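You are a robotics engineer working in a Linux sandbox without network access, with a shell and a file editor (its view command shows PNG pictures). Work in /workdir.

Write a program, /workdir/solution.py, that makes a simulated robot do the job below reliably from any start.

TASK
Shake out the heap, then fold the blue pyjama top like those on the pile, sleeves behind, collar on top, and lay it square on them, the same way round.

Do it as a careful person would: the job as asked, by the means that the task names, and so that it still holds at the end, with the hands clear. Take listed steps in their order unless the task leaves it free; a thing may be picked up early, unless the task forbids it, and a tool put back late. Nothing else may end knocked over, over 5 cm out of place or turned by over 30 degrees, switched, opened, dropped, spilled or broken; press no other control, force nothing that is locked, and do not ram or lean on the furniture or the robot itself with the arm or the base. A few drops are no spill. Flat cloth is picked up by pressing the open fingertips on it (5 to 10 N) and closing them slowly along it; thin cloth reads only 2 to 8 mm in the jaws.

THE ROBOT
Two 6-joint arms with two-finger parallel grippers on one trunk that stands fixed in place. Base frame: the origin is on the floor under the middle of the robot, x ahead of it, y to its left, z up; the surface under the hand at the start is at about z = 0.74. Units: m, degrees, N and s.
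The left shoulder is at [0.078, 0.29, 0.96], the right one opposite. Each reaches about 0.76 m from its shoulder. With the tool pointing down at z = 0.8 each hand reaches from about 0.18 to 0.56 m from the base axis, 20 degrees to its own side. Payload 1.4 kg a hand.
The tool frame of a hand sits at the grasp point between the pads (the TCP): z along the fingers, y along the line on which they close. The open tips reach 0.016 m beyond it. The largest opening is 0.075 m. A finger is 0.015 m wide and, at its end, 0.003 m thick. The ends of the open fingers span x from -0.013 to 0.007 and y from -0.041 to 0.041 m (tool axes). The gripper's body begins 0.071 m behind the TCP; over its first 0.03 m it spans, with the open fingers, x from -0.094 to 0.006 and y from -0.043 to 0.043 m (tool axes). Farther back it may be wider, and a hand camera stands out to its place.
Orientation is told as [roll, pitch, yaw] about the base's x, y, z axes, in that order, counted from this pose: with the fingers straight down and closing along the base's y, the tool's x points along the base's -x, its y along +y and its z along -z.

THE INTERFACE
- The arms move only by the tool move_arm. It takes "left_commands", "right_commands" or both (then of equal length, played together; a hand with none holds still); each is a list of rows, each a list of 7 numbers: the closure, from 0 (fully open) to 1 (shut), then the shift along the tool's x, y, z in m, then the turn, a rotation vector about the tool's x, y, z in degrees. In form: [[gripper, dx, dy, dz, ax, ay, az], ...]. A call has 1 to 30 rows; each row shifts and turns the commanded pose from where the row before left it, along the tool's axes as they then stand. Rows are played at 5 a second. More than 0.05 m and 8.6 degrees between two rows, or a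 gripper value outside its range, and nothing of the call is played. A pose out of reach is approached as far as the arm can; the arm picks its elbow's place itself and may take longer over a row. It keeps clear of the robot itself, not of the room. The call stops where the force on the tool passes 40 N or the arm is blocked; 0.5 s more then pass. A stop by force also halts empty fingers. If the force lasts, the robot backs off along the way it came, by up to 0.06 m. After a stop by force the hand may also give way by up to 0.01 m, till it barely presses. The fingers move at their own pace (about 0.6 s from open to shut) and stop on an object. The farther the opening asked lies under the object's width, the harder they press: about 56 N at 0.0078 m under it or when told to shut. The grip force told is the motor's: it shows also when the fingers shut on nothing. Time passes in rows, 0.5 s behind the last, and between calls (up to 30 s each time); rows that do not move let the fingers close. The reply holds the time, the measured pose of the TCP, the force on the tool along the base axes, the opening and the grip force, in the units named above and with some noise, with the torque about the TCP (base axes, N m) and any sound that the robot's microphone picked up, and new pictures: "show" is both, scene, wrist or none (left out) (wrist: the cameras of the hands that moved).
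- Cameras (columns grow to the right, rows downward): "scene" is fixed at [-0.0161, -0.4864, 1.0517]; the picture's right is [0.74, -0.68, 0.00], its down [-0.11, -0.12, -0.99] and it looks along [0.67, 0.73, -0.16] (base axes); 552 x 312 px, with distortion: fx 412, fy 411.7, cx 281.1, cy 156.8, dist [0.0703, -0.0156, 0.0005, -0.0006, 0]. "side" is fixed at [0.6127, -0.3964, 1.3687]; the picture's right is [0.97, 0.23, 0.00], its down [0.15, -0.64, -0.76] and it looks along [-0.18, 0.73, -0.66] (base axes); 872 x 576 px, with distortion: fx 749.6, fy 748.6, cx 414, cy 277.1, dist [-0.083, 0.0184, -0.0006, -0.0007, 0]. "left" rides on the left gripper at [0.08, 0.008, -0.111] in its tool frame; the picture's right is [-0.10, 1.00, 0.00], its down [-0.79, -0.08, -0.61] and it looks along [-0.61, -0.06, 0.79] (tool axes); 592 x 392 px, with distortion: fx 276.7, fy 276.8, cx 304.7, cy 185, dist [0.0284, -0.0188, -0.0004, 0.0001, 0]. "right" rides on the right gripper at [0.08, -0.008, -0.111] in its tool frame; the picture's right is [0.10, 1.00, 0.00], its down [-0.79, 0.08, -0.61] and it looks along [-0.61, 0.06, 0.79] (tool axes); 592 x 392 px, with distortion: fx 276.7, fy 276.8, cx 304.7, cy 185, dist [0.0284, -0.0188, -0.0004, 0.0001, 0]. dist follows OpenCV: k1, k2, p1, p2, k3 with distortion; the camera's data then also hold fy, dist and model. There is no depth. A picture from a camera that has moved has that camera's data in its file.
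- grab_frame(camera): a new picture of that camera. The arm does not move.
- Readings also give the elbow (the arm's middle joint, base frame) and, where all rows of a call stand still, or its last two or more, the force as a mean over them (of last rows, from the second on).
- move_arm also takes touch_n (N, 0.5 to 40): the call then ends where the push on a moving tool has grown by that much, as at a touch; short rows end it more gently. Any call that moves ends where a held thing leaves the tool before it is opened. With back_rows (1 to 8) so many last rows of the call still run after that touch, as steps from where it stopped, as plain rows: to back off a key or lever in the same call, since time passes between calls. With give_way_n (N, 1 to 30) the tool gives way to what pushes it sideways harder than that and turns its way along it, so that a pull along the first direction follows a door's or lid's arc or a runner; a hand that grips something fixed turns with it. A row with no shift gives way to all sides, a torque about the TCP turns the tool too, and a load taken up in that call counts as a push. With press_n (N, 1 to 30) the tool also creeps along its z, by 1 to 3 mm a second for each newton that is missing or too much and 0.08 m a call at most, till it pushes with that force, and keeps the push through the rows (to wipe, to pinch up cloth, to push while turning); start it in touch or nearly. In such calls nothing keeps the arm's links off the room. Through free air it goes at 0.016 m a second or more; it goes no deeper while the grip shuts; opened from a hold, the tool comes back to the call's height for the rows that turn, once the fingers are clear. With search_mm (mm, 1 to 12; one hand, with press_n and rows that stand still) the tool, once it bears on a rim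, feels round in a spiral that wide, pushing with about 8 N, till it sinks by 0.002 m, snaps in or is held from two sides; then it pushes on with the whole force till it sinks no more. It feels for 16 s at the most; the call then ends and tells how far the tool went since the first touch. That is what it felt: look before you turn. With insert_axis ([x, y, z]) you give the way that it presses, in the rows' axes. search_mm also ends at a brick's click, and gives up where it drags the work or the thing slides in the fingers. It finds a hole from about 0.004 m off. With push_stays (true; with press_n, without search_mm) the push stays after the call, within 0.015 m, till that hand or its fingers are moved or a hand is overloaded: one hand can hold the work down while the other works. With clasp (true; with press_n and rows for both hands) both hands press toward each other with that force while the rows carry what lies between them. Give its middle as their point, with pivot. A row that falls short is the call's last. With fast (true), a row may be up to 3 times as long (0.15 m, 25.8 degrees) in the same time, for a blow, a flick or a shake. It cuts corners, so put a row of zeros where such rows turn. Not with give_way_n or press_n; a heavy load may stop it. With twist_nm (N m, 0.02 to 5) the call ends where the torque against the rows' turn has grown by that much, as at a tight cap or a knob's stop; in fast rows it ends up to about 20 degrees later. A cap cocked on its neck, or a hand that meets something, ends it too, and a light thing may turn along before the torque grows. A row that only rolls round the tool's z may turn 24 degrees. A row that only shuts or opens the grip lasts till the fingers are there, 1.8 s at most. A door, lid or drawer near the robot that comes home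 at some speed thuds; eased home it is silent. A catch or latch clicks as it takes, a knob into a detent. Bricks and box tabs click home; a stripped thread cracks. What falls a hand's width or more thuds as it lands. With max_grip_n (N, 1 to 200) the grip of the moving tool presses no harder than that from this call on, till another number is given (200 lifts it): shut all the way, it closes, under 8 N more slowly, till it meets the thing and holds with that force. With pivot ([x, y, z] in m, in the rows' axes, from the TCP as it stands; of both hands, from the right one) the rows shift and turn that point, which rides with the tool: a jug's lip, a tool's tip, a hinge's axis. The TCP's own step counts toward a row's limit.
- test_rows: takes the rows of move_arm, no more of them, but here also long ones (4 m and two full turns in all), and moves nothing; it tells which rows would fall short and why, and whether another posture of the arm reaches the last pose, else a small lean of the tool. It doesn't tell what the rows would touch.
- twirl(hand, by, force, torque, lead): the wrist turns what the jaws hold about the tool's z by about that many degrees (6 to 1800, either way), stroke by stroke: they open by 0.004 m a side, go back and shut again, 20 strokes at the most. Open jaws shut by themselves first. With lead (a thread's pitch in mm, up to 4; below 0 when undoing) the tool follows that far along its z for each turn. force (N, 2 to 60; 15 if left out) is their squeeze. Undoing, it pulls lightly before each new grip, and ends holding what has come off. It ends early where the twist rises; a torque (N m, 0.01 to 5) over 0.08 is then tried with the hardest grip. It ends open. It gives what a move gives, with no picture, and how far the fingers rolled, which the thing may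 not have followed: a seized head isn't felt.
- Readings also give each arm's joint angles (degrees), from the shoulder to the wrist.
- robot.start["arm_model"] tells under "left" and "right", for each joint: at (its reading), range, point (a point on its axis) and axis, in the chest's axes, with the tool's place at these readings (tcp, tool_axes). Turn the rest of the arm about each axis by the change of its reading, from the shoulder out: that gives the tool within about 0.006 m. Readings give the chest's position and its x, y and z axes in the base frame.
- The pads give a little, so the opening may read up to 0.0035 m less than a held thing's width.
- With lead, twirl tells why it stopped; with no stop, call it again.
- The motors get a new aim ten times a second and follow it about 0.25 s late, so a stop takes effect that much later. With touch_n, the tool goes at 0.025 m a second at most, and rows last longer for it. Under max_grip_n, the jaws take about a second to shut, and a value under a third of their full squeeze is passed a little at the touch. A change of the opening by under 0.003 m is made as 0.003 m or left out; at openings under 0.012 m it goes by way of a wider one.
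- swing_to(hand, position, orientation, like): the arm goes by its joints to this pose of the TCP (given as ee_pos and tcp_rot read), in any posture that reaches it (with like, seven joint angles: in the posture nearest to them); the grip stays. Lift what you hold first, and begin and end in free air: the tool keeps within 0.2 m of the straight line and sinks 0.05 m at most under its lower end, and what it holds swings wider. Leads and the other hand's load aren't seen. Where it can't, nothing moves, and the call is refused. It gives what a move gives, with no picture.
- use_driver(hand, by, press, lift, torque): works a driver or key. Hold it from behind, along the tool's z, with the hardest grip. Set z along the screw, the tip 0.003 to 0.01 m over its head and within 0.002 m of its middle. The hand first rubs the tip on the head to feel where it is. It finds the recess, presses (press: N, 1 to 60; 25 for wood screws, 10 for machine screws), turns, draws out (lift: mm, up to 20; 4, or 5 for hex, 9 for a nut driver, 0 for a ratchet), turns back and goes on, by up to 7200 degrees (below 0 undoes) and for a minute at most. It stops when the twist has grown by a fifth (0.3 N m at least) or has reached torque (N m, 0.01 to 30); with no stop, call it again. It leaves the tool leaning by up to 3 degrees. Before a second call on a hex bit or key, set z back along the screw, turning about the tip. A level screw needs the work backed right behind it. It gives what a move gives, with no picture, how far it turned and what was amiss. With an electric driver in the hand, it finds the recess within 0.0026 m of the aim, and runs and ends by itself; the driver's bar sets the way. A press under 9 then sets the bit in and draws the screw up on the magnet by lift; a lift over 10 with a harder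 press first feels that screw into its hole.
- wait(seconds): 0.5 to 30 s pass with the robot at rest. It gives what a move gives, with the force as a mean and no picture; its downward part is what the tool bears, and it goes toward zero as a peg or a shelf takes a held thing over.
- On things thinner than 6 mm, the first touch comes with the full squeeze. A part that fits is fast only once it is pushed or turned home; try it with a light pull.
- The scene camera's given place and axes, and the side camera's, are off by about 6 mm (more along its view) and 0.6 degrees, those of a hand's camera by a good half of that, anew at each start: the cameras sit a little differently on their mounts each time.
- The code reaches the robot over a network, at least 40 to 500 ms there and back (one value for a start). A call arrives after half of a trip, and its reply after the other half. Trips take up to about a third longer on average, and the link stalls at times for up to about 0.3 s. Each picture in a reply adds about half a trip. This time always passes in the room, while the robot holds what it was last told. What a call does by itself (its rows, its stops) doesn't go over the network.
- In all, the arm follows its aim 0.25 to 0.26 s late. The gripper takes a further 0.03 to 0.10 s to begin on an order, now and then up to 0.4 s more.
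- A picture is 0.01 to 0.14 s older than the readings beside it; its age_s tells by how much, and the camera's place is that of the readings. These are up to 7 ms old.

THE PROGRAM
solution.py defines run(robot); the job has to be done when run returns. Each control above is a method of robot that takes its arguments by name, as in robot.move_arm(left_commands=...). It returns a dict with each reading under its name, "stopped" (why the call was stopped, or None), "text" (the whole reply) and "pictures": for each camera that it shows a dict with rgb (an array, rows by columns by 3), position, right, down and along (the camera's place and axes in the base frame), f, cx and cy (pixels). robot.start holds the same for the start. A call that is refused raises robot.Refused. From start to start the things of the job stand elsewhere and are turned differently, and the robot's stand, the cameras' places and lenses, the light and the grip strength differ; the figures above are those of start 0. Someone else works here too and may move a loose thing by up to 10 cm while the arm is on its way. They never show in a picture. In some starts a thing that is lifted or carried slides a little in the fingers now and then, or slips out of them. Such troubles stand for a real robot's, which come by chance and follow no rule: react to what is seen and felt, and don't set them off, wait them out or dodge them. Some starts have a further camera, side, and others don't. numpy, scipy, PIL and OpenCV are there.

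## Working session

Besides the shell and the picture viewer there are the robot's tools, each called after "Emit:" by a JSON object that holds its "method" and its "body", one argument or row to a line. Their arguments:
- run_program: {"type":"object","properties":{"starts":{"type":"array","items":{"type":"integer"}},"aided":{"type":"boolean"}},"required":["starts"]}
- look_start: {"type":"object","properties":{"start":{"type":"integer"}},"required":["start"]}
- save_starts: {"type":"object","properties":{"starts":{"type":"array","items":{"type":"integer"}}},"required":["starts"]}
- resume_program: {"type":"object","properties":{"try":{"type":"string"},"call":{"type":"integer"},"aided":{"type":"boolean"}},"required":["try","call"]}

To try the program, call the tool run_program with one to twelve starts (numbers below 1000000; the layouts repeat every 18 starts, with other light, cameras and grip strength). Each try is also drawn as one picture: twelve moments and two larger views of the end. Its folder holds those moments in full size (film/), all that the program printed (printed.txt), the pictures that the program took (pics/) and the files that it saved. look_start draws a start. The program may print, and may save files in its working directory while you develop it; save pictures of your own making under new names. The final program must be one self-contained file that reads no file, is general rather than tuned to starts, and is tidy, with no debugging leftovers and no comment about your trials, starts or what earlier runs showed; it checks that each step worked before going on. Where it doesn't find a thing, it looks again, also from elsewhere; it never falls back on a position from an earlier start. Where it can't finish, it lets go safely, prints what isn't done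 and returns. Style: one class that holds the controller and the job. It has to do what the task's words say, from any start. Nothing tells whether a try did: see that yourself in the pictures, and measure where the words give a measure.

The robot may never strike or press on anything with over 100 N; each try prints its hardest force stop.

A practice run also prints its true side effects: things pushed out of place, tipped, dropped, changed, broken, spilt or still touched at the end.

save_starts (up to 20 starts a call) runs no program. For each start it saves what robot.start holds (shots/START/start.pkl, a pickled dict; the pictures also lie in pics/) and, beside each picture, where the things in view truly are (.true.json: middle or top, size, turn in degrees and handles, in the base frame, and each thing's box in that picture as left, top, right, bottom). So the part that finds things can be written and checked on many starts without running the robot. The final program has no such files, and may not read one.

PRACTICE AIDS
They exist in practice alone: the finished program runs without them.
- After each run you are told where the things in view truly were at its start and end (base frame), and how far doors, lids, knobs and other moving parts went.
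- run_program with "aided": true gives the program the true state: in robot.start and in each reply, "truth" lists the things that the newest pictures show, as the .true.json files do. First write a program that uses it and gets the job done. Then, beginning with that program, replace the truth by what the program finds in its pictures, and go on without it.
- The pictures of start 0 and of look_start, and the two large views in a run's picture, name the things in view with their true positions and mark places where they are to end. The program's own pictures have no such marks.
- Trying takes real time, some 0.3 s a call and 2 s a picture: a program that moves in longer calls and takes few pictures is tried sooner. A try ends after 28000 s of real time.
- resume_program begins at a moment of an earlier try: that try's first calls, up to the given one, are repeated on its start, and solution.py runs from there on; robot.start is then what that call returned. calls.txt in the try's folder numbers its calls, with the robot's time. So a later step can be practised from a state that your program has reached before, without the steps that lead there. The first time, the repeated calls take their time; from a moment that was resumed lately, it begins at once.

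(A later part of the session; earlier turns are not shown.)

```bash
cd /workdir && cat src/c_job.py
```

```text
    # ------------------------------------------------------------ looking for things

    def look_from(self, poses):
        self.follow(poses, closure=1, step=0.044, rest=2)
        return self.snap()

    def look_over_table(self, near, y):
        """Both cameras look over the table from the line x = near on, at either side of y."""
        y = np.clip(y, -0.15, 0.12)
        return self.look_from({hand: [max(near + 0.03, 0.22), y + side * 0.17, 0.99, 0, -5, 0]
                               for hand, side in SIDES.items()})

    def look_over_pile(self, middle, shift=0.0, yaw=0.0):
        """Both cameras look at that place on the right, the left one from as near as it comfortably gets."""
        x, y = np.maximum(middle - 0.085 * unit(yaw) + [0, shift], [0.26, self.right_wall + 0.12])
        return self.look_from({'left': [np.clip(x, 0.3, 0.36), max(y + 0.26, -0.13), 0.96, -35, 0, -25],
                               'right': [x, y, 1.0, yaw, -10, 0]})

    def find_open_top(self, views):
        """Find the top lying open, and from many views of it how the arms differ from their readings."""
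        top = self.locate(views, 'blue', outline(), {'scale': 0.003}, 180, calibrate=True)
        for shift in (0, 0.06, -0.06):
            x, y = middle_of(top) if top['agrees'] > 0.7 else (0.42, 0.0)
            self.wall = min(self.wall, x + LENGTH / 2)
            views = views + self.look_over_pile([x, y + shift - 0.4])
            views += self.look_over_table(x - LENGTH / 2, y + shift)
            views += self.look_from({hand: [x, y + side * 0.17, 0.92, 90, tilt, 0]
                                     for (hand, side), tilt in zip(SIDES.items(), (0, -5))})
            top = self.locate(views, 'blue', outline(), {'scale': 0.003}, 180, calibrate=True)
            if top['seen'] > 0.8 and top['agrees'] > 0.8:
                self.errors = top['errors']
                self.aim = {hand: self.measured(hand) for hand in HANDS}
                self.wall = rim_of(top)[:, 0].max()
                return top, views
            views = []
        raise RuntimeError('the blue top was not found lying open')

    def find_halved_top(self, expected):
        """Look for the top that is folded across, from further places too until its outline is clear."""
        spread = {'scale': 0.003, 'crease': 0.02, 'crease_slant': 0.05, 'hem': 0.02, 'hem_slant': 0.05,
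                  'left': 0.02, 'left_slant': 0.1, 'right': 0.02, 'right_slant': 0.1}
        views, top = [], expected
        for shift, turn in ((0, 0), (0.06, -15), (-0.06, 15)):
            from_above, _ = self.look_from({'left': [*point_on(top, CREASE, shift), 1.0, top['heading'] + turn, -3, 0],
                                            'right': [0.3, middle_of(top)[1] - 0.26, 1.0, -20, 0, 0]})
            views.append(from_above)
            top = self.locate(views, 'blue', halved(heading=expected['heading']), spread, 30)
            if top['seen'] > 0.6 and top['agrees'] > 0.75:
                return top
            top = top if top['agrees'] > 0.5 else expected
        if top is expected:
            raise RuntimeError('the blue top was not found folded across')
        return top

    def find_top_again(self, top):
        if top['crease'] > 0:
            return self.find_halved_top(top)
        return self.find_open_top(self.look_over_table(top['x'], top['y']))[0]

    def find_pile(self, middle, heading, views=()):
        """Look for the pile's top in these views, and from further places until its outline is clear."""
        for shift, yaw in ((0, 0), (0.08, -25), (-0.04, 15), (-0.1, -10)):
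            views = views or self.look_over_pile(middle, shift, heading + yaw)
            found = self.locate(views, 'green', folded(heading=heading), {'scale': 0.015}, 40)
            if found['seen'] > 0.7 and found['agrees'] > 0.75 and abs(found['scale'] - 1) < 0.06:
                self.pile = placed(folded(), middle_of(found), found['heading'])
                return self.pile
            views, middle = (), middle_of(found) if found['agrees'] > 0.6 else middle
        raise RuntimeError('the pile was not found')

    def find_laid_top(self):
        """Look for the folded top on the pile, from further places too until its outline is clear."""
        views, expected = [], {**self.pile, 'z': PILE_TOP + 0.012}
        for shift, yaw in ((0, 0), (0.06, -20), (-0.04, 15)):
            _, from_above = self.look_over_pile(middle_of(expected), shift, expected['heading'] + yaw)
            views.append(from_above)
            top = self.locate(views, 'blue', expected, {'left': 0.01, 'right': 0.01, 'crease': 0.02}, 10)
            if top['seen'] > 0.55 and top['agrees'] > 0.55:
                return top
        raise RuntimeError('the blue top was not found folded on the pile')

    # ------------------------------------------------------------ handling cloth

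    def pinch_poses(self, top, places, turn):
        """Poses at the places on the top, with level fingertips and within the arms' limits."""
        wanted = {}
        for hand, (u, v, tilt) in places.items():
            u = max(u, top['crease'] + top['crease_slant'] * v + INSET)
            wanted[hand] = np.r_[point_on(top, u, v), top['z'], top['heading'] + turn, tilt, 0]
        tracks = self.eased({hand: np.array([pose + 0.04 * UP, pose]) for hand, pose in wanted.items()},
                            (1.2, 0.1, 100), before=wanted)
        return {hand: track[-1] for hand, track in tracks.items()}

    def pinch(self, spots):
        """Press the open fingertips on the cloth, close them and lift a little.

        Returns the poses in which they first pressed on it, or None if a hand got nothing.
        """
        self.move({hand: spot + 0.017 * UP for hand, spot in spots.items()}, step=0.02, rest=2)
        self.aim = {hand: self.measured(hand) for hand in HANDS}
        self.move({hand: spot + np.r_[-0.013 * axes_of(spot)[:2, 2], 0.007, 0, 0, 0] for hand, spot in spots.items()},
                  rest=1)
        self.stay(HANDS, 6, press_n=7)
        misses = {hand: (self.measured(hand) - spot)[:3] for hand, spot in spots.items()}
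        if all(np.linalg.norm(miss) < 0.025 for miss in misses.values()):
            for hand, miss in misses.items():
                self.height_error[hand] += miss[2]
                self.aim[hand][2] -= miss[2]
            touch = {hand: self.measured(hand) for hand in HANDS}
            if not self.stay(HANDS, 5, closure=1, rest=1, press_n=7):
                self.stay(HANDS, 1, closure=1, rest=2)
            self.holding = set(HANDS)
            self.move({hand: touch[hand] + 0.035 * UP for hand in HANDS}, step=0.02)
            if self.holds():
                return touch
            self.move({hand: touch[hand] + 0.012 * UP for hand in HANDS}, step=0.02)
        self.release(np.zeros(2))
        return None

    def holds(self):
        return all(0.001 < self.opening(hand) < 0.02 for hand in HANDS)

    def take(self, top, places, turn):
        """Pinch the top at the places; where it has moved or a pinch does not take, look again and try anew.

        Returns the top, and the poses in which the hands took it.
        """
        settled = False
        for _ in range(5):
            spots = self.pinch_poses(top, places, turn)
            self.follow({hand: spot + 0.06 * UP for hand, spot in spots.items()}, closure=1 - PINCH_OPENING / 0.075,
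                        step=0.04, rest=2, exact=True)
            if settled or self.mismatch(self.snap(), 'blue', top, [spot[:2] for spot in spots.values()]) < 0.04:
                touch = self.pinch(spots)
                if touch:
                    return top, touch
            before, top = top, self.find_top_again(top)
            settled = apart(top, before) < 0.015
        raise RuntimeError('the blue top could not be pinched')

    @staticmethod
    def spanned(span, middle, height, direction, tilts, leans, turn=0):
        """Poses for both hands, a span apart along the direction, and turned against it by so much."""
        return {hand: np.r_[middle + side * span / 2 * unit(direction), height, direction + turn, tilt, lean]
                for (hand, side), tilt, lean in zip(SIDES.items(), tilts, leans)}

    def carry(self, *keys, **options):
        """Take the top through these pairs of poses."""
        self.follow({hand: [key[hand] for key in keys] for hand in HANDS}, **{'step': 0.025, **options})
        if not self.holds():
            raise RuntimeError('the blue top slipped from a hand')
        if any(np.linalg.norm((self.measured(hand) - keys[-1][hand])[:3]) > 0.06 for hand in HANDS):
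            raise RuntimeError('the hands were stopped while they carried the blue top')

    def trim(self):
        """Take the arms' sag out of the aims that follow."""
        for hand in HANDS:
            self.aim[hand][:3] = self.measured(hand)[:3]

    def release(self, outward):
        """Open, and draw the fingers off outward so that the pleats fall flat."""
        self.holding.clear()
        self.stay(HANDS, 1, closure=0.45, rest=2)
        self.follow({hand: [self.aim[hand] + np.r_[0.03 * outward, height, 0, 0, 0] for height in (0.03, 0.11)]
                     for hand in HANDS}, step=0.02)

    def let_go(self):
        """Lower whatever is still held, and take the hands off it."""
        if self.holding:
            self.follow({hand: np.r_[aim[:2], min(aim[2], PILE_TOP + 0.04), aim[3:]] for hand, aim in self.aim.items()})
            self.release(np.zeros(2))

    # ------------------------------------------------------------ sliding the pile

    def place_in_reach(self, pile):
        """The pile moved just so far that the left hand reaches over all of it."""
        middle = middle_of(pile)
        for distance in np.arange(0, 0.4, 0.01):
            heading = pile['heading'] - np.clip(130 * distance, 0, max(pile['heading'] + 18, 0))
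            across = (heading + pile['heading']) / 2 + 90
            way = heading_of([np.clip(middle[0], 0.4, min(self.wall - 0.25, 0.44)) - middle[0], distance])
            goal = placed(pile, middle + distance * unit(np.clip(way, across - 22, across + 22)), heading)
            if np.linalg.norm(from_middle(goal, -0.093, -HALF_WIDTH) - SHOULDER['left'][:2]) < REACH:
                break
        return goal

    def slide_pile(self, goal):
        """Push the pile with the right fingertips, at the spot on its side that also turns it as wanted."""
        pile, turn = self.pile, goal['heading'] - self.pile['heading']
        side = np.sign((middle_of(goal) - middle_of(pile)) @ unit(pile['heading'] + 90))
        starts, ends = (from_middle(shape, np.linspace(-0.07, 0.07, 57), -side * PILE_HALF[1]) for shape in (pile, goal))
        levers, ways = (starts + ends - middle_of(pile) - middle_of(goal)) / 2, ends - starts
        turns = (levers[:, 0] * ways[:, 1] - levers[:, 1] * ways[:, 0]) / (0.08 ** 2 + dot(levers, levers))
        best = abs(np.degrees(turns) - turn).argmin()
        start, end, off = starts[best], ends[best], -side * unit(pile['heading'] + 90)
        if side > 0:
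            angles = (pile['heading'], np.clip(200 * (start[0] - 0.32), 0, 38), -6)
            gap, low, firmness = 0.027, 0.013, (0.4, 0.05, 0.6)
        else:
            angles = (pile['heading'] + 75, -10, 0)
            gap, low, firmness = 0.045, 0.016, (0.2, 0.6, 0.05)

        def pose(point, away, height):
            return np.r_[point + away * off, TABLE + height, angles]

        self.follow({'right': pose(start, gap, 0.13)}, closure=1, step=0.044, firmness=firmness)
        self.pile = None
        if self.follow({'right': pose(start, gap, 0.025)}, step=0.02, rest=1, firmness=firmness):
            self.aim['right'][:3] = self.measured('right')[:3]
            push = self.spaced({'right': [pose(start, gap - 0.01, low), pose(end, 0.004, low)]}, 0.012, 8)
            self.move(self.eased(push, firmness), rest=1)
        end = self.aim['right'][:2]
        self.follow({'right': [pose(end, 0.02, 0.02), pose(end, gap, 0.14)]}, firmness=firmness)
        self.pile = goal

    def bring_pile_in_reach(self):
        for _ in range(4):
            goal = self.place_in_reach(self.pile)
            if apart(goal, self.pile) < 0.025:
                return
            self.slide_pile(goal)
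            self.find_pile(middle_of(goal), goal['heading'])
        raise RuntimeError('the pile could not be slid within reach of both hands')

    def put_pile_back(self, home, top):
        """Slide the pile home, following it by the top that now covers it."""
        for _ in range(3):
            pile, before = self.pile, top
            if apart(home, pile) < 0.025:
                return
            self.slide_pile(home)
            top = self.find_laid_top()
            self.pile = placed(pile, middle_of(pile) + middle_of(top) - middle_of(before),
                               pile['heading'] + top['heading'] - before['heading'])
        if apart(home, self.pile) > 0.05:
            raise RuntimeError('the pile is not back in its place')

    # ------------------------------------------------------------ the job

    def shake_and_fold_across(self, top):
        """Lift the top by its crease, shake it, and lay it down, collar to the right, on its hem half."""
        top, touch = self.take(top, ON_CREASE, 90)
        left, right = touch['left'], touch['right']
        middle, direction = (left + right)[:2] / 2, heading_of(left - right)
        span, forward = np.linalg.norm((left - right)[:2]) + 0.003, unit(HALVED_HEADING)

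        def key(ahead, height, leans):
            return self.spanned(span, HALVED_AT + ahead * forward, TABLE + height, HALVED_HEADING + 90,
                                (left[4], 0), leans)

        self.carry(self.spanned(span, middle - [0.04, 0], 1.06, direction, (left[4], right[4]), (-15, -15)))
        self.move({hand: [aim + SHAKE, aim] * 4 for hand, aim in self.aim.items()}, step=0.1, rest=4, fast=True)
        self.carry(key(0.13, 0.245, (-45, -10)), rest=4)
        self.trim()
        self.carry(key(0.125, 0.212, (-45, -10)), key(-0.02, 0.083, (-33, -17)), step=0.015)
        self.trim()
        self.carry(key(-0.075, 0.028, (-27, -20)), key(PLEAT - 0.115, 0.02, (-25, -20)), step=0.015)
        self.release(-forward)
        return self.find_halved_top(placed(halved(), HALVED_AT, HALVED_HEADING))

    def fold_sides_onto_pile(self, top):
        """Lift the top by its left fold and lay it on the pile, to the right and back, sleeves underneath."""
        top, touch = self.take(top, ON_LEFT_FOLD, 0)
        left, right = touch['left'], touch['right']
        middle, direction = (left + right)[:2] / 2, heading_of(left - right)
        span, tilts = np.linalg.norm((left - right)[:2]), np.add((left[4], right[4]), FAN)
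        off_middle = cloth_coordinates(top, middle)[0] - (LENGTH + top['crease']) / 2
        heading = self.pile['heading']

        def held(place, height, direction, leans):
            poses = self.spanned(span, place, height, direction, tilts, leans, -180)
            hanging = np.interp(height - PILE_TOP, (0.16, HANGING[2]), (0, 1))
            return {hand: pose + hanging * UNCURL[hand] for hand, pose in poses.items()}

        def key(ahead, aside, height):
            return held(from_middle(self.pile, off_middle + ahead, aside), PILE_TOP + height,
                        heading + 180 + SLANT, (-50, 100 * height))

        self.carry(held(middle - [0.05, 0], 0.98, direction, (-10, 10)),
                   held(np.array([0.42, middle[1] - 0.04]), PILE_TOP + HANGING[2], direction + 15, (-20, 30)),
                   firmness=FIRM)
        self.carry(key(*HANGING), rest=3, firmness=FIRM)
        self.trim()
        self.carry(*(key(*place) for place in DRAGGING), step=0.02, firmness=FIRM)
        self.trim()
        self.carry(key(*TURNING), step=0.015, rest=2, firmness=FIRM)
        self.carry(key(*COMING_BACK), step=0.015, firmness=FIRM)
        self.trim()
        self.carry(*(key(*place) for place in SETTING_DOWN), step=0.015, firmness=FIRM)
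        self.release(unit(heading + 90))
        return self.find_laid_top()

    def pat_flat(self):
        """Press the open right fingertips lightly on both side folds, so that no loop stands up."""
        firmness = (0.3, 0.3, 1.0)
        for ahead, aside in PATS:
            spot = np.r_[from_middle(self.pile, ahead, aside), PILE_TOP, self.pile['heading'] + 90, 0, 0]
            above = {'right': spot + 0.075 * UP}
            if (self.follow(above, closure=1 - PINCH_OPENING / 0.075, step=0.04, firmness=firmness)
                    and self.follow({'right': spot + 0.015 * UP}, step=0.015, firmness=firmness)):
                self.stay(['right'], 5, press_n=5)
            self.follow(above, step=0.02, firmness=firmness)
        return self.find_laid_top()

    def lies_neatly(self, top):
        """Whether the folded top has the pile's heading, and reaches just to its edges on all four sides."""
        edges = np.percentile(cloth_coordinates(self.pile, top['edges']), (1, 99), axis=1)
        wanted = [[self.pile['crease'], -HALF_WIDTH], [LENGTH, HALF_WIDTH]]
        return abs(edges - wanted).max() < NEAT and abs(top['heading'] - self.pile['heading']) < 10

    def do_job(self):
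        top, views = self.find_open_top([self.view(hand, self.robot.start['pictures'][hand]) for hand in HANDS])
        self.find_pile(middle_of(top) - [0, 0.4], 0, views)
        self.right_wall = rim_of(self.pile)[:, 1].min() - 0.07
        top = self.shake_and_fold_across(top)
        home = self.find_pile(middle_of(self.pile), self.pile['heading'])
        self.bring_pile_in_reach()
        self.fold_sides_onto_pile(self.find_halved_top(top))
        top = self.pat_flat()
        neat = self.lies_neatly(top)
        self.put_pile_back(home, top)
        if not neat:
            raise RuntimeError('the blue top is on the pile, but does not lie square on it')
        print('Done: the blue top lies folded on the pile.')


def run(robot):
    folder = Folder(robot)
    try:
        folder.do_job()
    except (RuntimeError, robot.Refused) as problem:
        folder.let_go()
        print('Not done:', problem)
```

```bash
cd /workdir && ls runs | tail -40 && cat src/z_debug.py && cat tools/fwd.py && cat tools/dryall.sh && cat runs/030_start124/log.txt | head -80
```

```text
027_start85
027_start87
027_start88
027_start89
028_start100
028_start101
028_start90
028_start91
028_start92
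028_start93
028_start94
028_start95
028_start96
028_start97
028_start98
028_start99
029_start102
029_start103
029_start104
029_start105
029_start106
029_start107
029_start110
029_start112
029_start114
029_start116
029_start117
029_start119
030_start120
030_start121
030_start124
030_start127
030_start129
030_start132
030_start133
030_start134
030_start137
030_start142
030_start150
030_start152


# ================= DEV ONLY =================
import pickle, time, sys
np.set_printoptions(precision=3, suppress=True, linewidth=200)
def brief(t):
    return ' '.join(f"{k}={t[k]:.3f}" for k in t if k not in ('errors', 'edges') and t[k] not in (1.0, -1.0, 0.0))
class Dev(Folder):
    def __init__(s, robot):
        super().__init__(robot); s.log = []; s.n = 0; s.truth = robot.start.get('truth'); s.dry = type(robot).__name__ == 'Fake'
    def who(s):
        f = sys._getframe(2); out = []
        while f and len(out) < 4:
            if f.f_code.co_name not in ('move', 'follow', 'stay', 'look_from', 'run', 'do_job', 'main', '<module>') and f.f_code.co_filename == __file__: out.append(f.f_code.co_name)
            f = f.f_back
        return out
    def shot(s, tag, cams=('side',)):
        if s.dry: return
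        for c in cams:
            try: r = s.robot.grab_frame(camera=c)
            except s.robot.Refused: continue
            if r.get('truth'): s.truth = r['truth']
            if c in r['pictures']: cv2.imwrite(f'v_{s.n:03d}_{tag}_{c}.jpg', r['pictures'][c]['rgb'][:, :, ::-1])
    def thing(s, n):
        return next((t for t in s.truth or [] if n in t['name']), None)
    def tell(s, tag, cams=('side', 'scene')):
        s.n += 1; s.shot(tag, cams)
        if s.dry: return
        T = s.thing('blue')
        if T: print('  TELL', s.n, tag, T.get('own_corners'), 'neck', T.get('neck'), 'top', T.get('top_z'), 'corners', T.get('corners'))
        for c in ('green', 'red'):
            T = s.thing(c)
            if T: print('     ', c, T['centre'], T['yaw'] + 90)
    def move(s, ways, closure=None, step=0.044, rest=0, **o):
        tr = s.spaced(ways, step, 8.5); st = s.strain(tr, 1); who = s.who(); s.n += 1
        ok = super().move(ways, closure, step, rest, **o)
        out = f"#{s.n} {s.reading['time_s']:.0f}s {who[0][:8] if who else ''} n{len(st)}"
        if st.max() > 14: out += f" STRAIN {st.max():.0f}@{np.unravel_index(st.argmax(), st.shape)}".replace('np.int64', '')
        for h in ways:
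            m = s.measured(h); out += f" |{h[0]} {m[:3]} {m[3:].round()} e{((m - s.aim[h])[:3] * 1000).round()} F{s.reading[h + '_wrist_force'][2]:.0f} w{s.opening(h) * 1000:.1f}"
            if 'press_n' in o: out += f" T{axes_of(m)[:, 0] @ s.reading[h + '_wrist_torque']:.2f}"
        if not ok: out += f" STOP {s.reading.get('stopped')} {[(k, s.reading[k]) for k in s.reading if 'reach' in k]}"
        print(out)
        if who and (who[0] == 'carry' and 'fold_sides_onto_pile' in who or who[0] == 'shake_and_fold_across' or (who[0] == 'pinch' and s.holding)):
            s.shot(who[0][:5], ('side', 'scene'))
            T = s.thing('blue')
            if T and who[0] == 'carry': print('      hem', T.get('own_corners', [])[:2], 'slv', T.get('own_corners', [])[2:], 'neck', T.get('neck'))
        if who and who[0] == 'pinch' and 'fold_sides_onto_pile' in who and ('press_n' in o and closure is None or s.holding): s.shot('grip', ('left', 'right'))
        return ok
    def snap(s):
        if s.dry: return [{'hand': h} for h in HANDS]
        V = super().snap(); s.log.append(('views', s.n, V, s.errors))
        for v in V: cv2.imwrite(f"v_{s.n:03d}_look_{v['hand']}.jpg", v['rgb'][:, :, ::-1])
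        return V
    def mismatch(s, views, colour, top, spots):
        if s.dry: return 0
        m = super().mismatch(views, colour, top, spots); print(f'   mismatch {colour} {m:.3f}'); return m
    def slide_pile(s, goal):
        s.pushed = 1; print('  SLIDE', middle_of(s.pile), round(s.pile['heading']), '->', middle_of(goal), round(goal['heading'])); super().slide_pile(goal)
    def find_laid_top(s):
        t = super().find_laid_top(); s.tell('back' if getattr(s, 'laid', 0) else 'laid'); s.laid = 1; return t
    def lies_neatly(s, top):
        if s.dry: return True
        ok = super().lies_neatly(top); print('  NEAT', ok, (np.percentile(cloth_coordinates(s.pile, top['edges']), (1, 99), axis=1) - [[s.pile['crease'], -HALF_WIDTH], [LENGTH, HALF_WIDTH]]).ravel(), round(top['heading'] - s.pile['heading'], 1), s.height_error); return ok
    def find_pile(s, middle, heading, views=()):
        s.want = placed(folded(), middle, heading); return super().find_pile(middle, heading, views)
    def find_halved_top(s, expected):
        s.want = expected; return super().find_halved_top(expected)
    def locate(s, views, colour, top, spread, turn, calibrate=False):
        if s.dry: return s.robot.locate(s, colour, s.want if colour == 'green' or 0.744 < top['z'] < 0.77 else top, calibrate)
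        t = super().locate(views, colour, top, spread, turn, calibrate); s.log.append(('locate', s.n, colour, dict(t), top))
        print('  SEE', colour, brief(t), 'mid', middle_of(t), *([np.degrees(v[:6]).round(1) for v in t['errors'].values()] if calibrate and 'errors' in t else []))
        if s.truth is not None:
            s.shot('see'); T = s.thing(colour)
            if T: print('  TRUE', *(f'{k}={T[k]}' for k in ('centre', 'yaw', 'neck') if k in T), T.get('own_corners', '')[:2], 'neck seen', point_on(t, 0.434, 0))
        return t
def run(robot):
    b = Dev(robot); t = time.time(); out = sys.stdout
    if not b.dry: sys.stdout = open('log.txt', 'w', buffering=1)
    V = globals().get('VAR', {}).get(tuple(robot.start['left_ee_pos']), {}); print('VARIANT', V); globals().update({**DEFAULTS, **V})
    try: b.do_job()
    except (RuntimeError, robot.Refused) as problem: print('Not done:', problem); print('Not done:', problem, file=out); b.let_go()
    finally:
        sys.stdout = out
        b.shot('end', ('side', 'scene')); pickle.dump(b.log, open('log.pkl', 'wb')); print('real', round(time.time() - t))
DEFAULTS = {k: v for k, v in globals().items() if k.isupper()}
import sys,re,glob,pickle,numpy as np
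sys.path.insert(0,'/workdir'); from solution import *
rows=[]
for run in [r for g in sys.argv[1].split(',') for r in sorted(glob.glob('/workdir/runs/'+g),key=lambda r:int(r.split('start')[1]))]:
    T=open(run+'/log.txt').read().split('\n'); src=open(run+'/solution.py').read()
    drag=eval(re.search(r'^TURNING = (.*)',src,re.M)[1])[0]; setd=eval(re.search(r'^SETTING_DOWN = (.*)',src,re.M)[1])[1][0]
    P=lambda l:[np.array((m[0]+' '+m[1]).split(),float) for m in re.findall(r'\|[lr] \[([^]]*)\] \[([^]]*)\]',l)]
    k=[i for i,x in enumerate(T) if ' pinch n6' in x][-1]; pin=P(T[k])
    idx=[i for i,l in enumerate(T) if l.startswith('      hem') and i>k and 'STOP' not in T[i-1]]
    i=[i for i,l in enumerate(T) if l.startswith('  TELL') and 'green' in T[i+1]][0]
    V=lambda l:np.array([np.array(m.split(','),float) for m in re.findall(r'\[([-0-9., ]+)\]',l)])
    Q=V(T[i]); g=V(T[i+1])[0]; h=float(T[i+1].split()[-1]); loc=lambda Q:np.c_[(Q[:,:2]-g[:2])@unit(h),(Q[:,:2]-g[:2])@unit(h+90)]*1000
    L=loc(Q); C=L[5:]; C=C[np.lexsort((-np.sign(C[:,1]),-np.sign(C[:,0])))]
    hang,turn,last=P(T[idx[1]-1]),P(T[idx[-3]-1]),P(T[idx[-1]-1]); H=loc(V(T[idx[1]])); hz=V(T[idx[1]])[:,2]; Tn=loc(V(T[idx[-3]]))
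    seen=[l for l in T[:k] if 'SEE green' in l][-1]; sm=np.array(re.search(r'mid \[(.*)\]',seen)[1].split(),float); sh=float(re.search(r'heading=(\S+)',seen)[1])
    r=int(run.split('start')[1])
    rows.append((r%18,run.split('/')[-1].replace('_start',' ').ljust(8)+' right %4.0f left %4.0f'%((C[1,0]+C[3,0])/2-1000*drag,(C[0,0]+C[2,0])/2-1000*setd)
      +' | pile err %3.0f %3.0f %4.1f'%(*loc(sm[None])[0],sh-h)+' | tilts %3.0f %3.0f'%(pin[0][4],pin[1][4])+' hang %3.0f/%3.0f %3.0f/%3.0f dz %3.0f'%(*hang[0][4:],*hang[1][4:],1000*(hang[1][2]-hang[0][2]))
      +' neck %3.0f tip %3.0f'%(H[4,0]-1000*drag,H[2,0]-1000*drag)+' | turn %3.0f/%3.0f %3.0f/%3.0f dz %3.0f'%(*turn[0][4:],*turn[1][4:],1000*(turn[1][2]-turn[0][2]))+' neck %3.0f tip %3.0f'%(Tn[4,0]-1000*drag,Tn[2,0]-1000*drag)+' | last %3.0f/%3.0f %3.0f/%3.0f'%(*last[0][4:],*last[1][4:])))
for l,r in sorted(rows): print('%2d'%l,r)
#!/bin/bash
cd /workdir; (OMP_NUM_THREADS=1 python3 tools/dry.py $(seq 1 9) > tmp/dry1.txt 2>&1 & OMP_NUM_THREADS=1 python3 tools/dry.py $(seq 10 18) > tmp/dry2.txt 2>&1; wait); cat tmp/dry1.txt tmp/dry2.txt > tmp/dry.txt
python3 - <<'E'
import re
for blk in open('/workdir/tmp/dry.txt').read().split('=====')[1:]:
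    L=[l for l in blk.split('\n') if '|l' in l and '|r' in l]; k=max(i for i,l in enumerate(L) if ' pinch n6' in l); A=lambda l:[list(map(float,m.split())) for m in re.findall(r'\] \[([^]]*)\] e',l)]
    print(blk.split()[0].ljust(3),'yaw %3.0f %3.0f'%tuple(a[0] for a in A(L[k])),' | '.join(' '.join('%3.0f/%3.0f'%tuple(a[1:]) for a in A(l)) for l in [L[k]]+L[k+3:k+9]),*re.findall(r'(\w+) n\d+ STRAIN (\S+ \S+)',blk),*re.findall(r'Not done.*|Error.*',blk),re.findall(r'WALLS.*\[(.*)\]',blk))
E
VARIANT {}
  SEE blue x=0.176 y=-0.039 z=0.743 heading=2.361 scale=1.000 seen=0.917 agrees=0.962 mid [ 0.401 -0.03 ] [ 0.1  0.4 -0.1  1.   0.7 -0.8] [ 0.7 -0.2 -0.  -1.5 -1.2 -1. ]
  TRUE centre=[0.403, -0.03, 0.742] neck=[0.606, -0.031, 0.742] [[0.172, 0.137, 0.742], [0.171, -0.196, 0.742]] neck seen [ 0.609 -0.022]
#1 7s look_ove n10 |l [ 0.317 -0.129  0.962] [-32.  12. -20.] e[1. 1. 2.] F-2 w0.0 |r [ 0.316 -0.428  1.   ] [-0.  0. -4.] e[0. 2. 0.] F-1 w0.0
#2 11s look_ove n9 |l [0.219 0.138 0.988] [-1. -4. -2.] e[-1. -2. -2.] F-0 w0.0 |r [ 0.22  -0.202  0.99 ] [ 1. -1. -0.] e[-0. -2.  0.] F2 w0.0
#3 16s find_ope n13 |l [0.399 0.14  0.921] [87. -1.  0.] e[-2.  0.  1.] F0 w0.0 |r [ 0.397 -0.199  0.92 ] [87. -4.  0.] e[-3.  1. -0.] F-1 w0.0
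  SEE blue x=0.178 y=-0.030 z=0.743 heading=0.525 scale=1.001 seen=0.941 agrees=0.962 mid [ 0.403 -0.028] [ 0.8  0.8 -0.4  1.2  0.6  1.9] [ 0.9 -0.1  0.2 -1.5 -0.4  1.1]
  TRUE centre=[0.403, -0.03, 0.742] neck=[0.606, -0.031, 0.742] [[0.172, 0.137, 0.742], [0.171, -0.196, 0.742]] neck seen [ 0.612 -0.026]
  SEE green x=0.004 y=-0.454 z=0.777 heading=-9.695 scale=1.001 crease=0.233 left=0.089 right=0.089 seen=0.931 agrees=0.986 mid [ 0.341 -0.512]
  TRUE centre=[0.337, -0.51, 0.771] yaw=-102.0  neck seen [ 0.433 -0.527]
#4 38s take n3 |l [0.4   0.114 0.802] [ 89. -12.  -0.] e[ 3.  2. -1.] F1 w60.4 |r [ 0.402 -0.172  0.803] [91. -1. -0.] e[ 2. -4.  0.] F2 w59.6
   mismatch blue 0.000
#5 42s pinch n3 |l [0.4   0.114 0.759] [ 89. -13.  -0.] e[ 3.  2. -1.] F2 w60.4 |r [ 0.403 -0.172  0.761] [91. -1. -0.] e[ 4. -4.  1.] F1 w59.6
#6 43s pinch n1 |l [0.397 0.115 0.75 ] [ 90. -13.   0.] e[0. 0. 0.] F2 w60.4 |r [ 0.399 -0.169  0.751] [91. -0. -0.] e[-1. -1.  1.] F1 w59.6
#7 45s pinch n6 |l [0.399 0.107 0.74 ] [ 89. -15.  -0.] e[0. 0. 3.] F7 w60.4 T0.14 |r [ 0.399 -0.169  0.741] [91. -0. -0.] e[0. 0. 3.] F15 w59.6 T-0.21
#8 53s pinch n5 |l [0.401 0.103 0.742] [ 89. -16.  -1.] e[0. 0. 3.] F10 w4.4 T-0.02 |r [ 0.4   -0.17   0.744] [91. -1. -0.] e[0. 0. 3.] F8 w3.6 T-0.05
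#9 54s pinch n2 |l [0.399 0.114 0.77 ] [ 90. -16.  -1.] e[-0.  7. -8.] F-2 w4.4 |r [ 0.401 -0.167  0.775] [91. -0. -1.] e[ 2.  2. -3.] F-2 w3.6
#10 58s carry n12 |l [0.357 0.117 1.058] [ 90. -16. -12.] e[-2.  8. -2.] F-2 w4.4 |r [ 0.359 -0.167  1.056] [ 91.   2. -16.] e[-0.  4. -4.] F-2 w3.6
#11 62s shake_an n8 |l [0.356 0.116 1.055] [ 90. -16. -13.] e[-3.  8. -5.] F-2 w4.4 |r [ 0.36  -0.17   1.054] [ 91.   2. -16.] e[ 1.  1. -6.] F-3 w3.6
#12 69s carry n24 |l [ 0.564 -0.067  0.984] [ 19.  17. -45.] e[-5. 11. -1.] F1 w4.0 |r [ 0.296 -0.137  0.985] [ 15.   5. -10.] e[ 0. -1. -0.] F1 w3.6
#13 74s carry n18 |l [0.534 0.065 0.817] [ 14.  17. -11.] e[-3. -3. -6.] F-0 w4.0 |r [0.263 0.013 0.824] [ 14.  -1. -14.] e[-1.  2.  1.] F-0 w3.6
#14 77s carry n9 |l [0.523 0.141 0.76 ] [13. 15. -8.] e[ 2. -1.  0.] F-1 w4.0 |r [0.253 0.086 0.759] [ 14.  -8. -11.] e[ 4.  2. -1.] F1 w3.6
#15 79s release n1 |l [0.527 0.141 0.763] [13. 15. -8.] e[ 5. -1.  3.] F0 w41.2 |r [0.251 0.086 0.759] [ 13.  -8. -10.] e[ 3.  2. -1.] F1 w41.6
#16 81s release n7 |l [0.524 0.172 0.869] [14. 16. -9.] e[ 9.  1. -1.] F-2 w41.2 |r [0.243 0.115 0.865] [13. -2. -1.] e[ 1.  2. -5.] F-1 w41.6
#17 86s find_hal n15 |l [0.383 0.132 1.003] [-75.   3.   3.] e[ 2. -1.  3.] F2 w0.0 |r [ 0.301 -0.239  0.996] [-19.   2.   2.] e[ 1.  1. -4.] F-2 w0.0
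  SEE blue x=0.344 y=0.352 z=0.745 heading=-76.126 scale=1.000 crease=0.219 crease_slant=0.003 hem=0.425 hem_slant=0.062 left=0.241 left_slant=-0.108 right=0.234 right_slant=-0.135 seen=0.632 agrees=0.773 mid [0.425 0.028]
  TRUE centre=[0.412, 0.033, 0.747] neck=[0.431, -0.077, 0.747] [[0.598, -0.031, 0.742], [0.288, -0.086, 0.752]] neck seen [ 0.449 -0.069]
#18 91s look_ove n10 |l [ 0.306 -0.129  0.966] [-36.  11. -20.] e[6. 1. 6.] F2 w0.0 |r [ 0.261 -0.495  0.996] [-10.   0.  -4.] e[ 1.  3. -4.] F-2 w0.0
  SEE green x=0.007 y=-0.446 z=0.777 heading=-11.083 scale=1.000 crease=0.233 left=0.089 right=0.089 agrees=0.975 mid [ 0.342 -0.512]
  TRUE centre=[0.337, -0.51, 0.771] yaw=-102.0  neck seen [ 0.433 -0.529]
  SLIDE [ 0.342 -0.512] -11 -> [ 0.378 -0.305] -18
#19 95s slide_pi n7 |r [ 0.322 -0.625  0.865] [-14.  29. -11.] e[-2.  7. -5.] F2 w0.0
#20 98s slide_pi n6 |r [ 0.326 -0.63   0.76 ] [-14.  45.  -9.] e[ 2.  3. -5.] F2 w0.0
#21 104s slide_pi n26 |r [ 0.355 -0.405  0.753] [-10.   4.  -6.] e[ 2. -5.  0.] F-1 w0.0
#22 106s slide_pi n6 |r [ 0.352 -0.43   0.878] [-11.   4.  -6.] e[ 4. -3. -2.] F-3 w0.0
#23 108s look_ove n5 |l [ 0.305 -0.02   0.963] [-34.   4. -23.] e[ 5. -1.  3.] F2 w0.0 |r [ 0.297 -0.284  1.001] [-17.   2.   1.] e[-0. -5.  1.] F-1 w0.0
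  SEE green x=0.030 y=-0.252 z=0.777 heading=-9.229 scale=0.989 crease=0.233 left=0.089 right=0.089 seen=0.961 agrees=0.977 mid [ 0.363 -0.306]
  TRUE centre=[0.359, -0.308, 0.771] yaw=-99.0  neck seen [ 0.453 -0.32 ]
#24 114s find_hal n11 |l [0.4  0.14 1.  ] [-74.   6.   2.] e[ 3.  1. -0.] F3 w0.0 |r [ 0.299 -0.236  1.002] [-19.   2.   2.] e[-1. -3.  2.] F-2 w0.0
  SEE blue x=0.348 y=0.356 z=0.745 heading=-77.262 scale=1.000 crease=0.221 crease_slant=-0.012 hem=0.426 hem_slant=0.045 left=0.241 left_slant=-0.115 right=0.236 right_slant=-0.141 seen=0.686 agrees=0.718 mid [0.422 0.029]
  TRUE centre=[0.412, 0.033, 0.747] neck=[0.431, -0.077, 0.747] [[0.598, -0.031, 0.742], [0.288, -0.086, 0.752]] neck seen [ 0.444 -0.067]
#25 118s find_hal n4 |l [0.46  0.154 1.003] [-90.   5.   8.] e[ 5. -1.  3.] F-3 w0.0 |r [ 0.299 -0.235  1.003] [-19.   2.   2.] e[-1. -4.  3.] F2 w0.0
  SEE blue x=0.343 y=0.355 z=0.745 heading=-75.943 scale=1.000 crease=0.221 crease_slant=0.005 hem=0.424 hem_slant=0.071 left=0.238 left_slant=-0.103 right=0.236 right_slant=-0.146 seen=0.730 agrees=0.758 mid [0.424 0.03 ]
  TRUE centre=[0.412, 0.033, 0.747] neck=[0.431, -0.077, 0.747] [[0.598, -0.031, 0.742], [0.288, -0.086, 0.752]] neck seen [ 0.448 -0.066]
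#26 124s take n15 |l [0.499 0.146 0.808] [-75.  35.   0.] e[4. 1. 3.] F1 w60.0 |r [ 0.521 -0.006  0.811] [-92. -38.   0.] e[-4. -3.  6.] F-0 w60.4
   mismatch blue 0.024
#27 127s pinch n3 |l [0.5   0.146 0.766] [-75.  35.   0.] e[5. 1. 4.] F1 w60.0 |r [ 0.522 -0.005  0.768] [-92. -38.   0.] e[-2. -1.  6.] F2 w60.4
#28 129s pinch n1 |l [0.493 0.152 0.752] [-75.  35.  -0.] e[-1. -0. -0.] F1 w60.0 |r [ 0.522 -0.009  0.752] [-93. -38.  -1.] e[-2.  2.  0.] F2 w60.4
#29 131s pinch n6 |l [0.495 0.143 0.745] [-76.  36.  -1.] e[0. 0. 3.] F9 w60.0 T0.04 |r [ 0.522 -0.001  0.751] [-93. -40.  -1.] e[0. 0. 3.] F7 w60.4 T0.10
#30 136s pinch n5 |l [0.494 0.135 0.745] [-76.  37.  -1.] e[0. 0. 3.] F9 w4.8 T0.13 |r [0.524 0.007 0.745] [-93. -41.  -0.] e[0. 0. 3.] F10 w5.2 T0.04
#31 137s pinch n2 |l [0.498 0.147 0.774] [-76.  37.  -1.] e[ 3.  4. -6.] F-1 w4.4 |r [ 0.524 -0.004  0.767] [-93. -40.  -1.] e[  2.  -3. -13.] F-2 w5.2
#32 143s carry n14 |l [0.392 0.102 1.074] [-82.  28.   4.] e[ 4.  5. -4.] F0 w4.4 |r [ 0.456 -0.04   1.075] [-67. -35.  21.] e[  5.  -4. -11.] F1 w5.2
      hem [[0.483, -0.067, 1.021], [0.479, -0.084, 0.851]] slv [[0.434, -0.037, 0.751], [0.459, 0.029, 0.968]] neck [0.47, -0.097, 1.008]
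#33 149s carry n14 |l [ 0.306 -0.036  1.074] [-34.  22. -38.] e[ 6. 12. -4.] F1 w4.4 |r [ 0.443 -0.087  1.073] [-22. -23.  65.] e[  0.  -8. -13.] F1 w4.8
      hem [[0.486, -0.092, 1.034], [0.492, -0.101, 0.857]] slv [[0.423, -0.102, 0.756], [0.419, -0.045, 0.968]] neck [0.491, -0.118, 1.014]
#34 155s carry n21 |l [ 0.261 -0.367  0.904] [-14.  20. -49.] e[-3. -0.  2.] F0 w4.4 |r [ 0.407 -0.393  0.903] [-17.  -9.  15.] e[-0.  5.  1.] F-0 w4.8
      hem [[0.449, -0.381, 0.869], [0.47, -0.26, 0.784]] slv [[0.431, -0.175, 0.745], [0.376, -0.327, 0.802]] neck [0.463, -0.386, 0.864]
#35 159s carry n6 |l [ 0.261 -0.389  0.972] [-19.  18. -66.] e[-0. -2. -2.] F1 w4.4 |r [ 0.402 -0.42   0.971] [-14.   3.   3.] e[-2. -2. -5.] F-1 w4.8
      hem [[0.44, -0.409, 0.938], [0.463, -0.366, 0.785]] slv [[0.435, -0.265, 0.783], [0.37, -0.394, 0.846]] neck [0.454, -0.422, 0.934]
#36 164s carry n13 |l [ 0.28  -0.27   0.832] [-12.  18. -53.] e[-4. -5. -1.] F-2 w4.4 |r [ 0.423 -0.302  0.833] [-17. -21.  22.] e[-4. -6. -0.] F1 w4.8
      hem [[0.458, -0.308, 0.786], [0.467, -0.362, 0.781]] slv [[0.434, -0.266, 0.783], [0.38, -0.36, 0.805]] neck [0.474, -0.339, 0.794]
#37 167s carry n8 |l [ 0.294 -0.219  0.808] [-12.  16. -47.] e[ 3. -1.  2.] F-2 w4.4 |r [ 0.431 -0.25   0.803] [-17. -21.  31.] e[-3. -1. -3.] F-1 w4.8
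      hem [[0.463, -0.276, 0.783], [0.466, -0.36, 0.781]] slv [[0.435, -0.266, 0.782], [0.38, -0.333, 0.796]] neck [0.477, -0.313, 0.782]
#38 170s release n1 |l [ 0.293 -0.219  0.808] [-13.  17. -47.] e[ 2. -1.  2.] F-3 w41.2 |r [ 0.432 -0.25   0.802] [-17. -21.  31.] e[-3. -1. -4.] F0 w40.8
#39 173s release n7 |l [ 0.301 -0.191  0.919] [-13.  18. -47.] e[ 5. -3.  3.] F-2 w41.2 |r [ 0.444 -0.219  0.911] [-16. -15.  33.] e[ 5.  0. -5.] F-2 w40.8
#40 176s look_ove n8 |l [ 0.303 -0.031  0.962] [-34.   4. -32.] e[3. 1. 2.] F1 w0.0 |r [ 0.284 -0.287  0.999] [-11.   0.  11.] e[ 5.  5. -1.] F1 w0.0
  SEE blue x=0.047 y=-0.247 z=0.794 heading=-10.478 crease=0.224 left=0.094 right=0.091 seen=0.706 agrees=0.846 mid [ 0.378 -0.308]
  TRUE centre=[0.372, -0.304, 0.794] neck=[0.478, -0.314, 0.782] [[0.463, -0.276, 0.783], [0.466, -0.36, 0.781]] neck seen [ 0.473 -0.326]
  TELL 41 laid [[0.463, -0.276, 0.783], [0.466, -0.36, 0.781], [0.435, -0.266, 0.783], [0.379, -0.333, 0.796]] neck [0.478, -0.314, 0.782] top 0.819 corners [[0.474, -0.409, 0.783], [0.474, -0.229, 0.797], [0.288, -0.204, 0.805], [0.271, -0.37, 0.797]]
      green [0.359, -0.308, 0.771] -9.0
      red [0.353, -0.321, 0.75] -10.0
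#42 182s pat_flat n13 |r [ 0.297 -0.362  0.855] [76.  1.  1.] e[-0.  6. -2.] F0 w60.0
#43 184s pat_flat n4 |r [ 0.296 -0.362  0.797] [79.  1.  1.] e[-1.  6. -0.] F2 w60.0
#44 186s pat_flat n5 |r [ 0.297 -0.363  0.79 ] [79.  0.  1.] e[0. 0. 3.] F3 w60.0 T-0.02
#45 187s pat_flat n4 |r [ 0.302 -0.368  0.857] [80.  1. -1.] e[ 5. -0. -0.] F-1 w60.0
#46 189s pat_flat n3 |r [ 0.407 -0.386  0.857] [80.  1. -1.] e[ 6. -1.  0.] F-0 w60.0
#47 190s pat_flat n4 |r [ 0.398 -0.385  0.8  ] [80.  0.  1.] e[-3. -1.  3.] F1 w60.0
#48 192s pat_flat n5 |r [ 0.4   -0.386  0.79 ] [80.  0.  1.] e[0. 0. 3.] F4 w60.0 T-0.06
#49 194s pat_flat n4 |r [ 0.405 -0.386  0.854] [80.  0. -0.] e[ 5. -1. -3.] F-2 w60.0
#50 196s pat_flat n4 |r [ 0.429 -0.242  0.858] [82.  1. -0.] e[5. 0. 1.] F-0 w60.0
```

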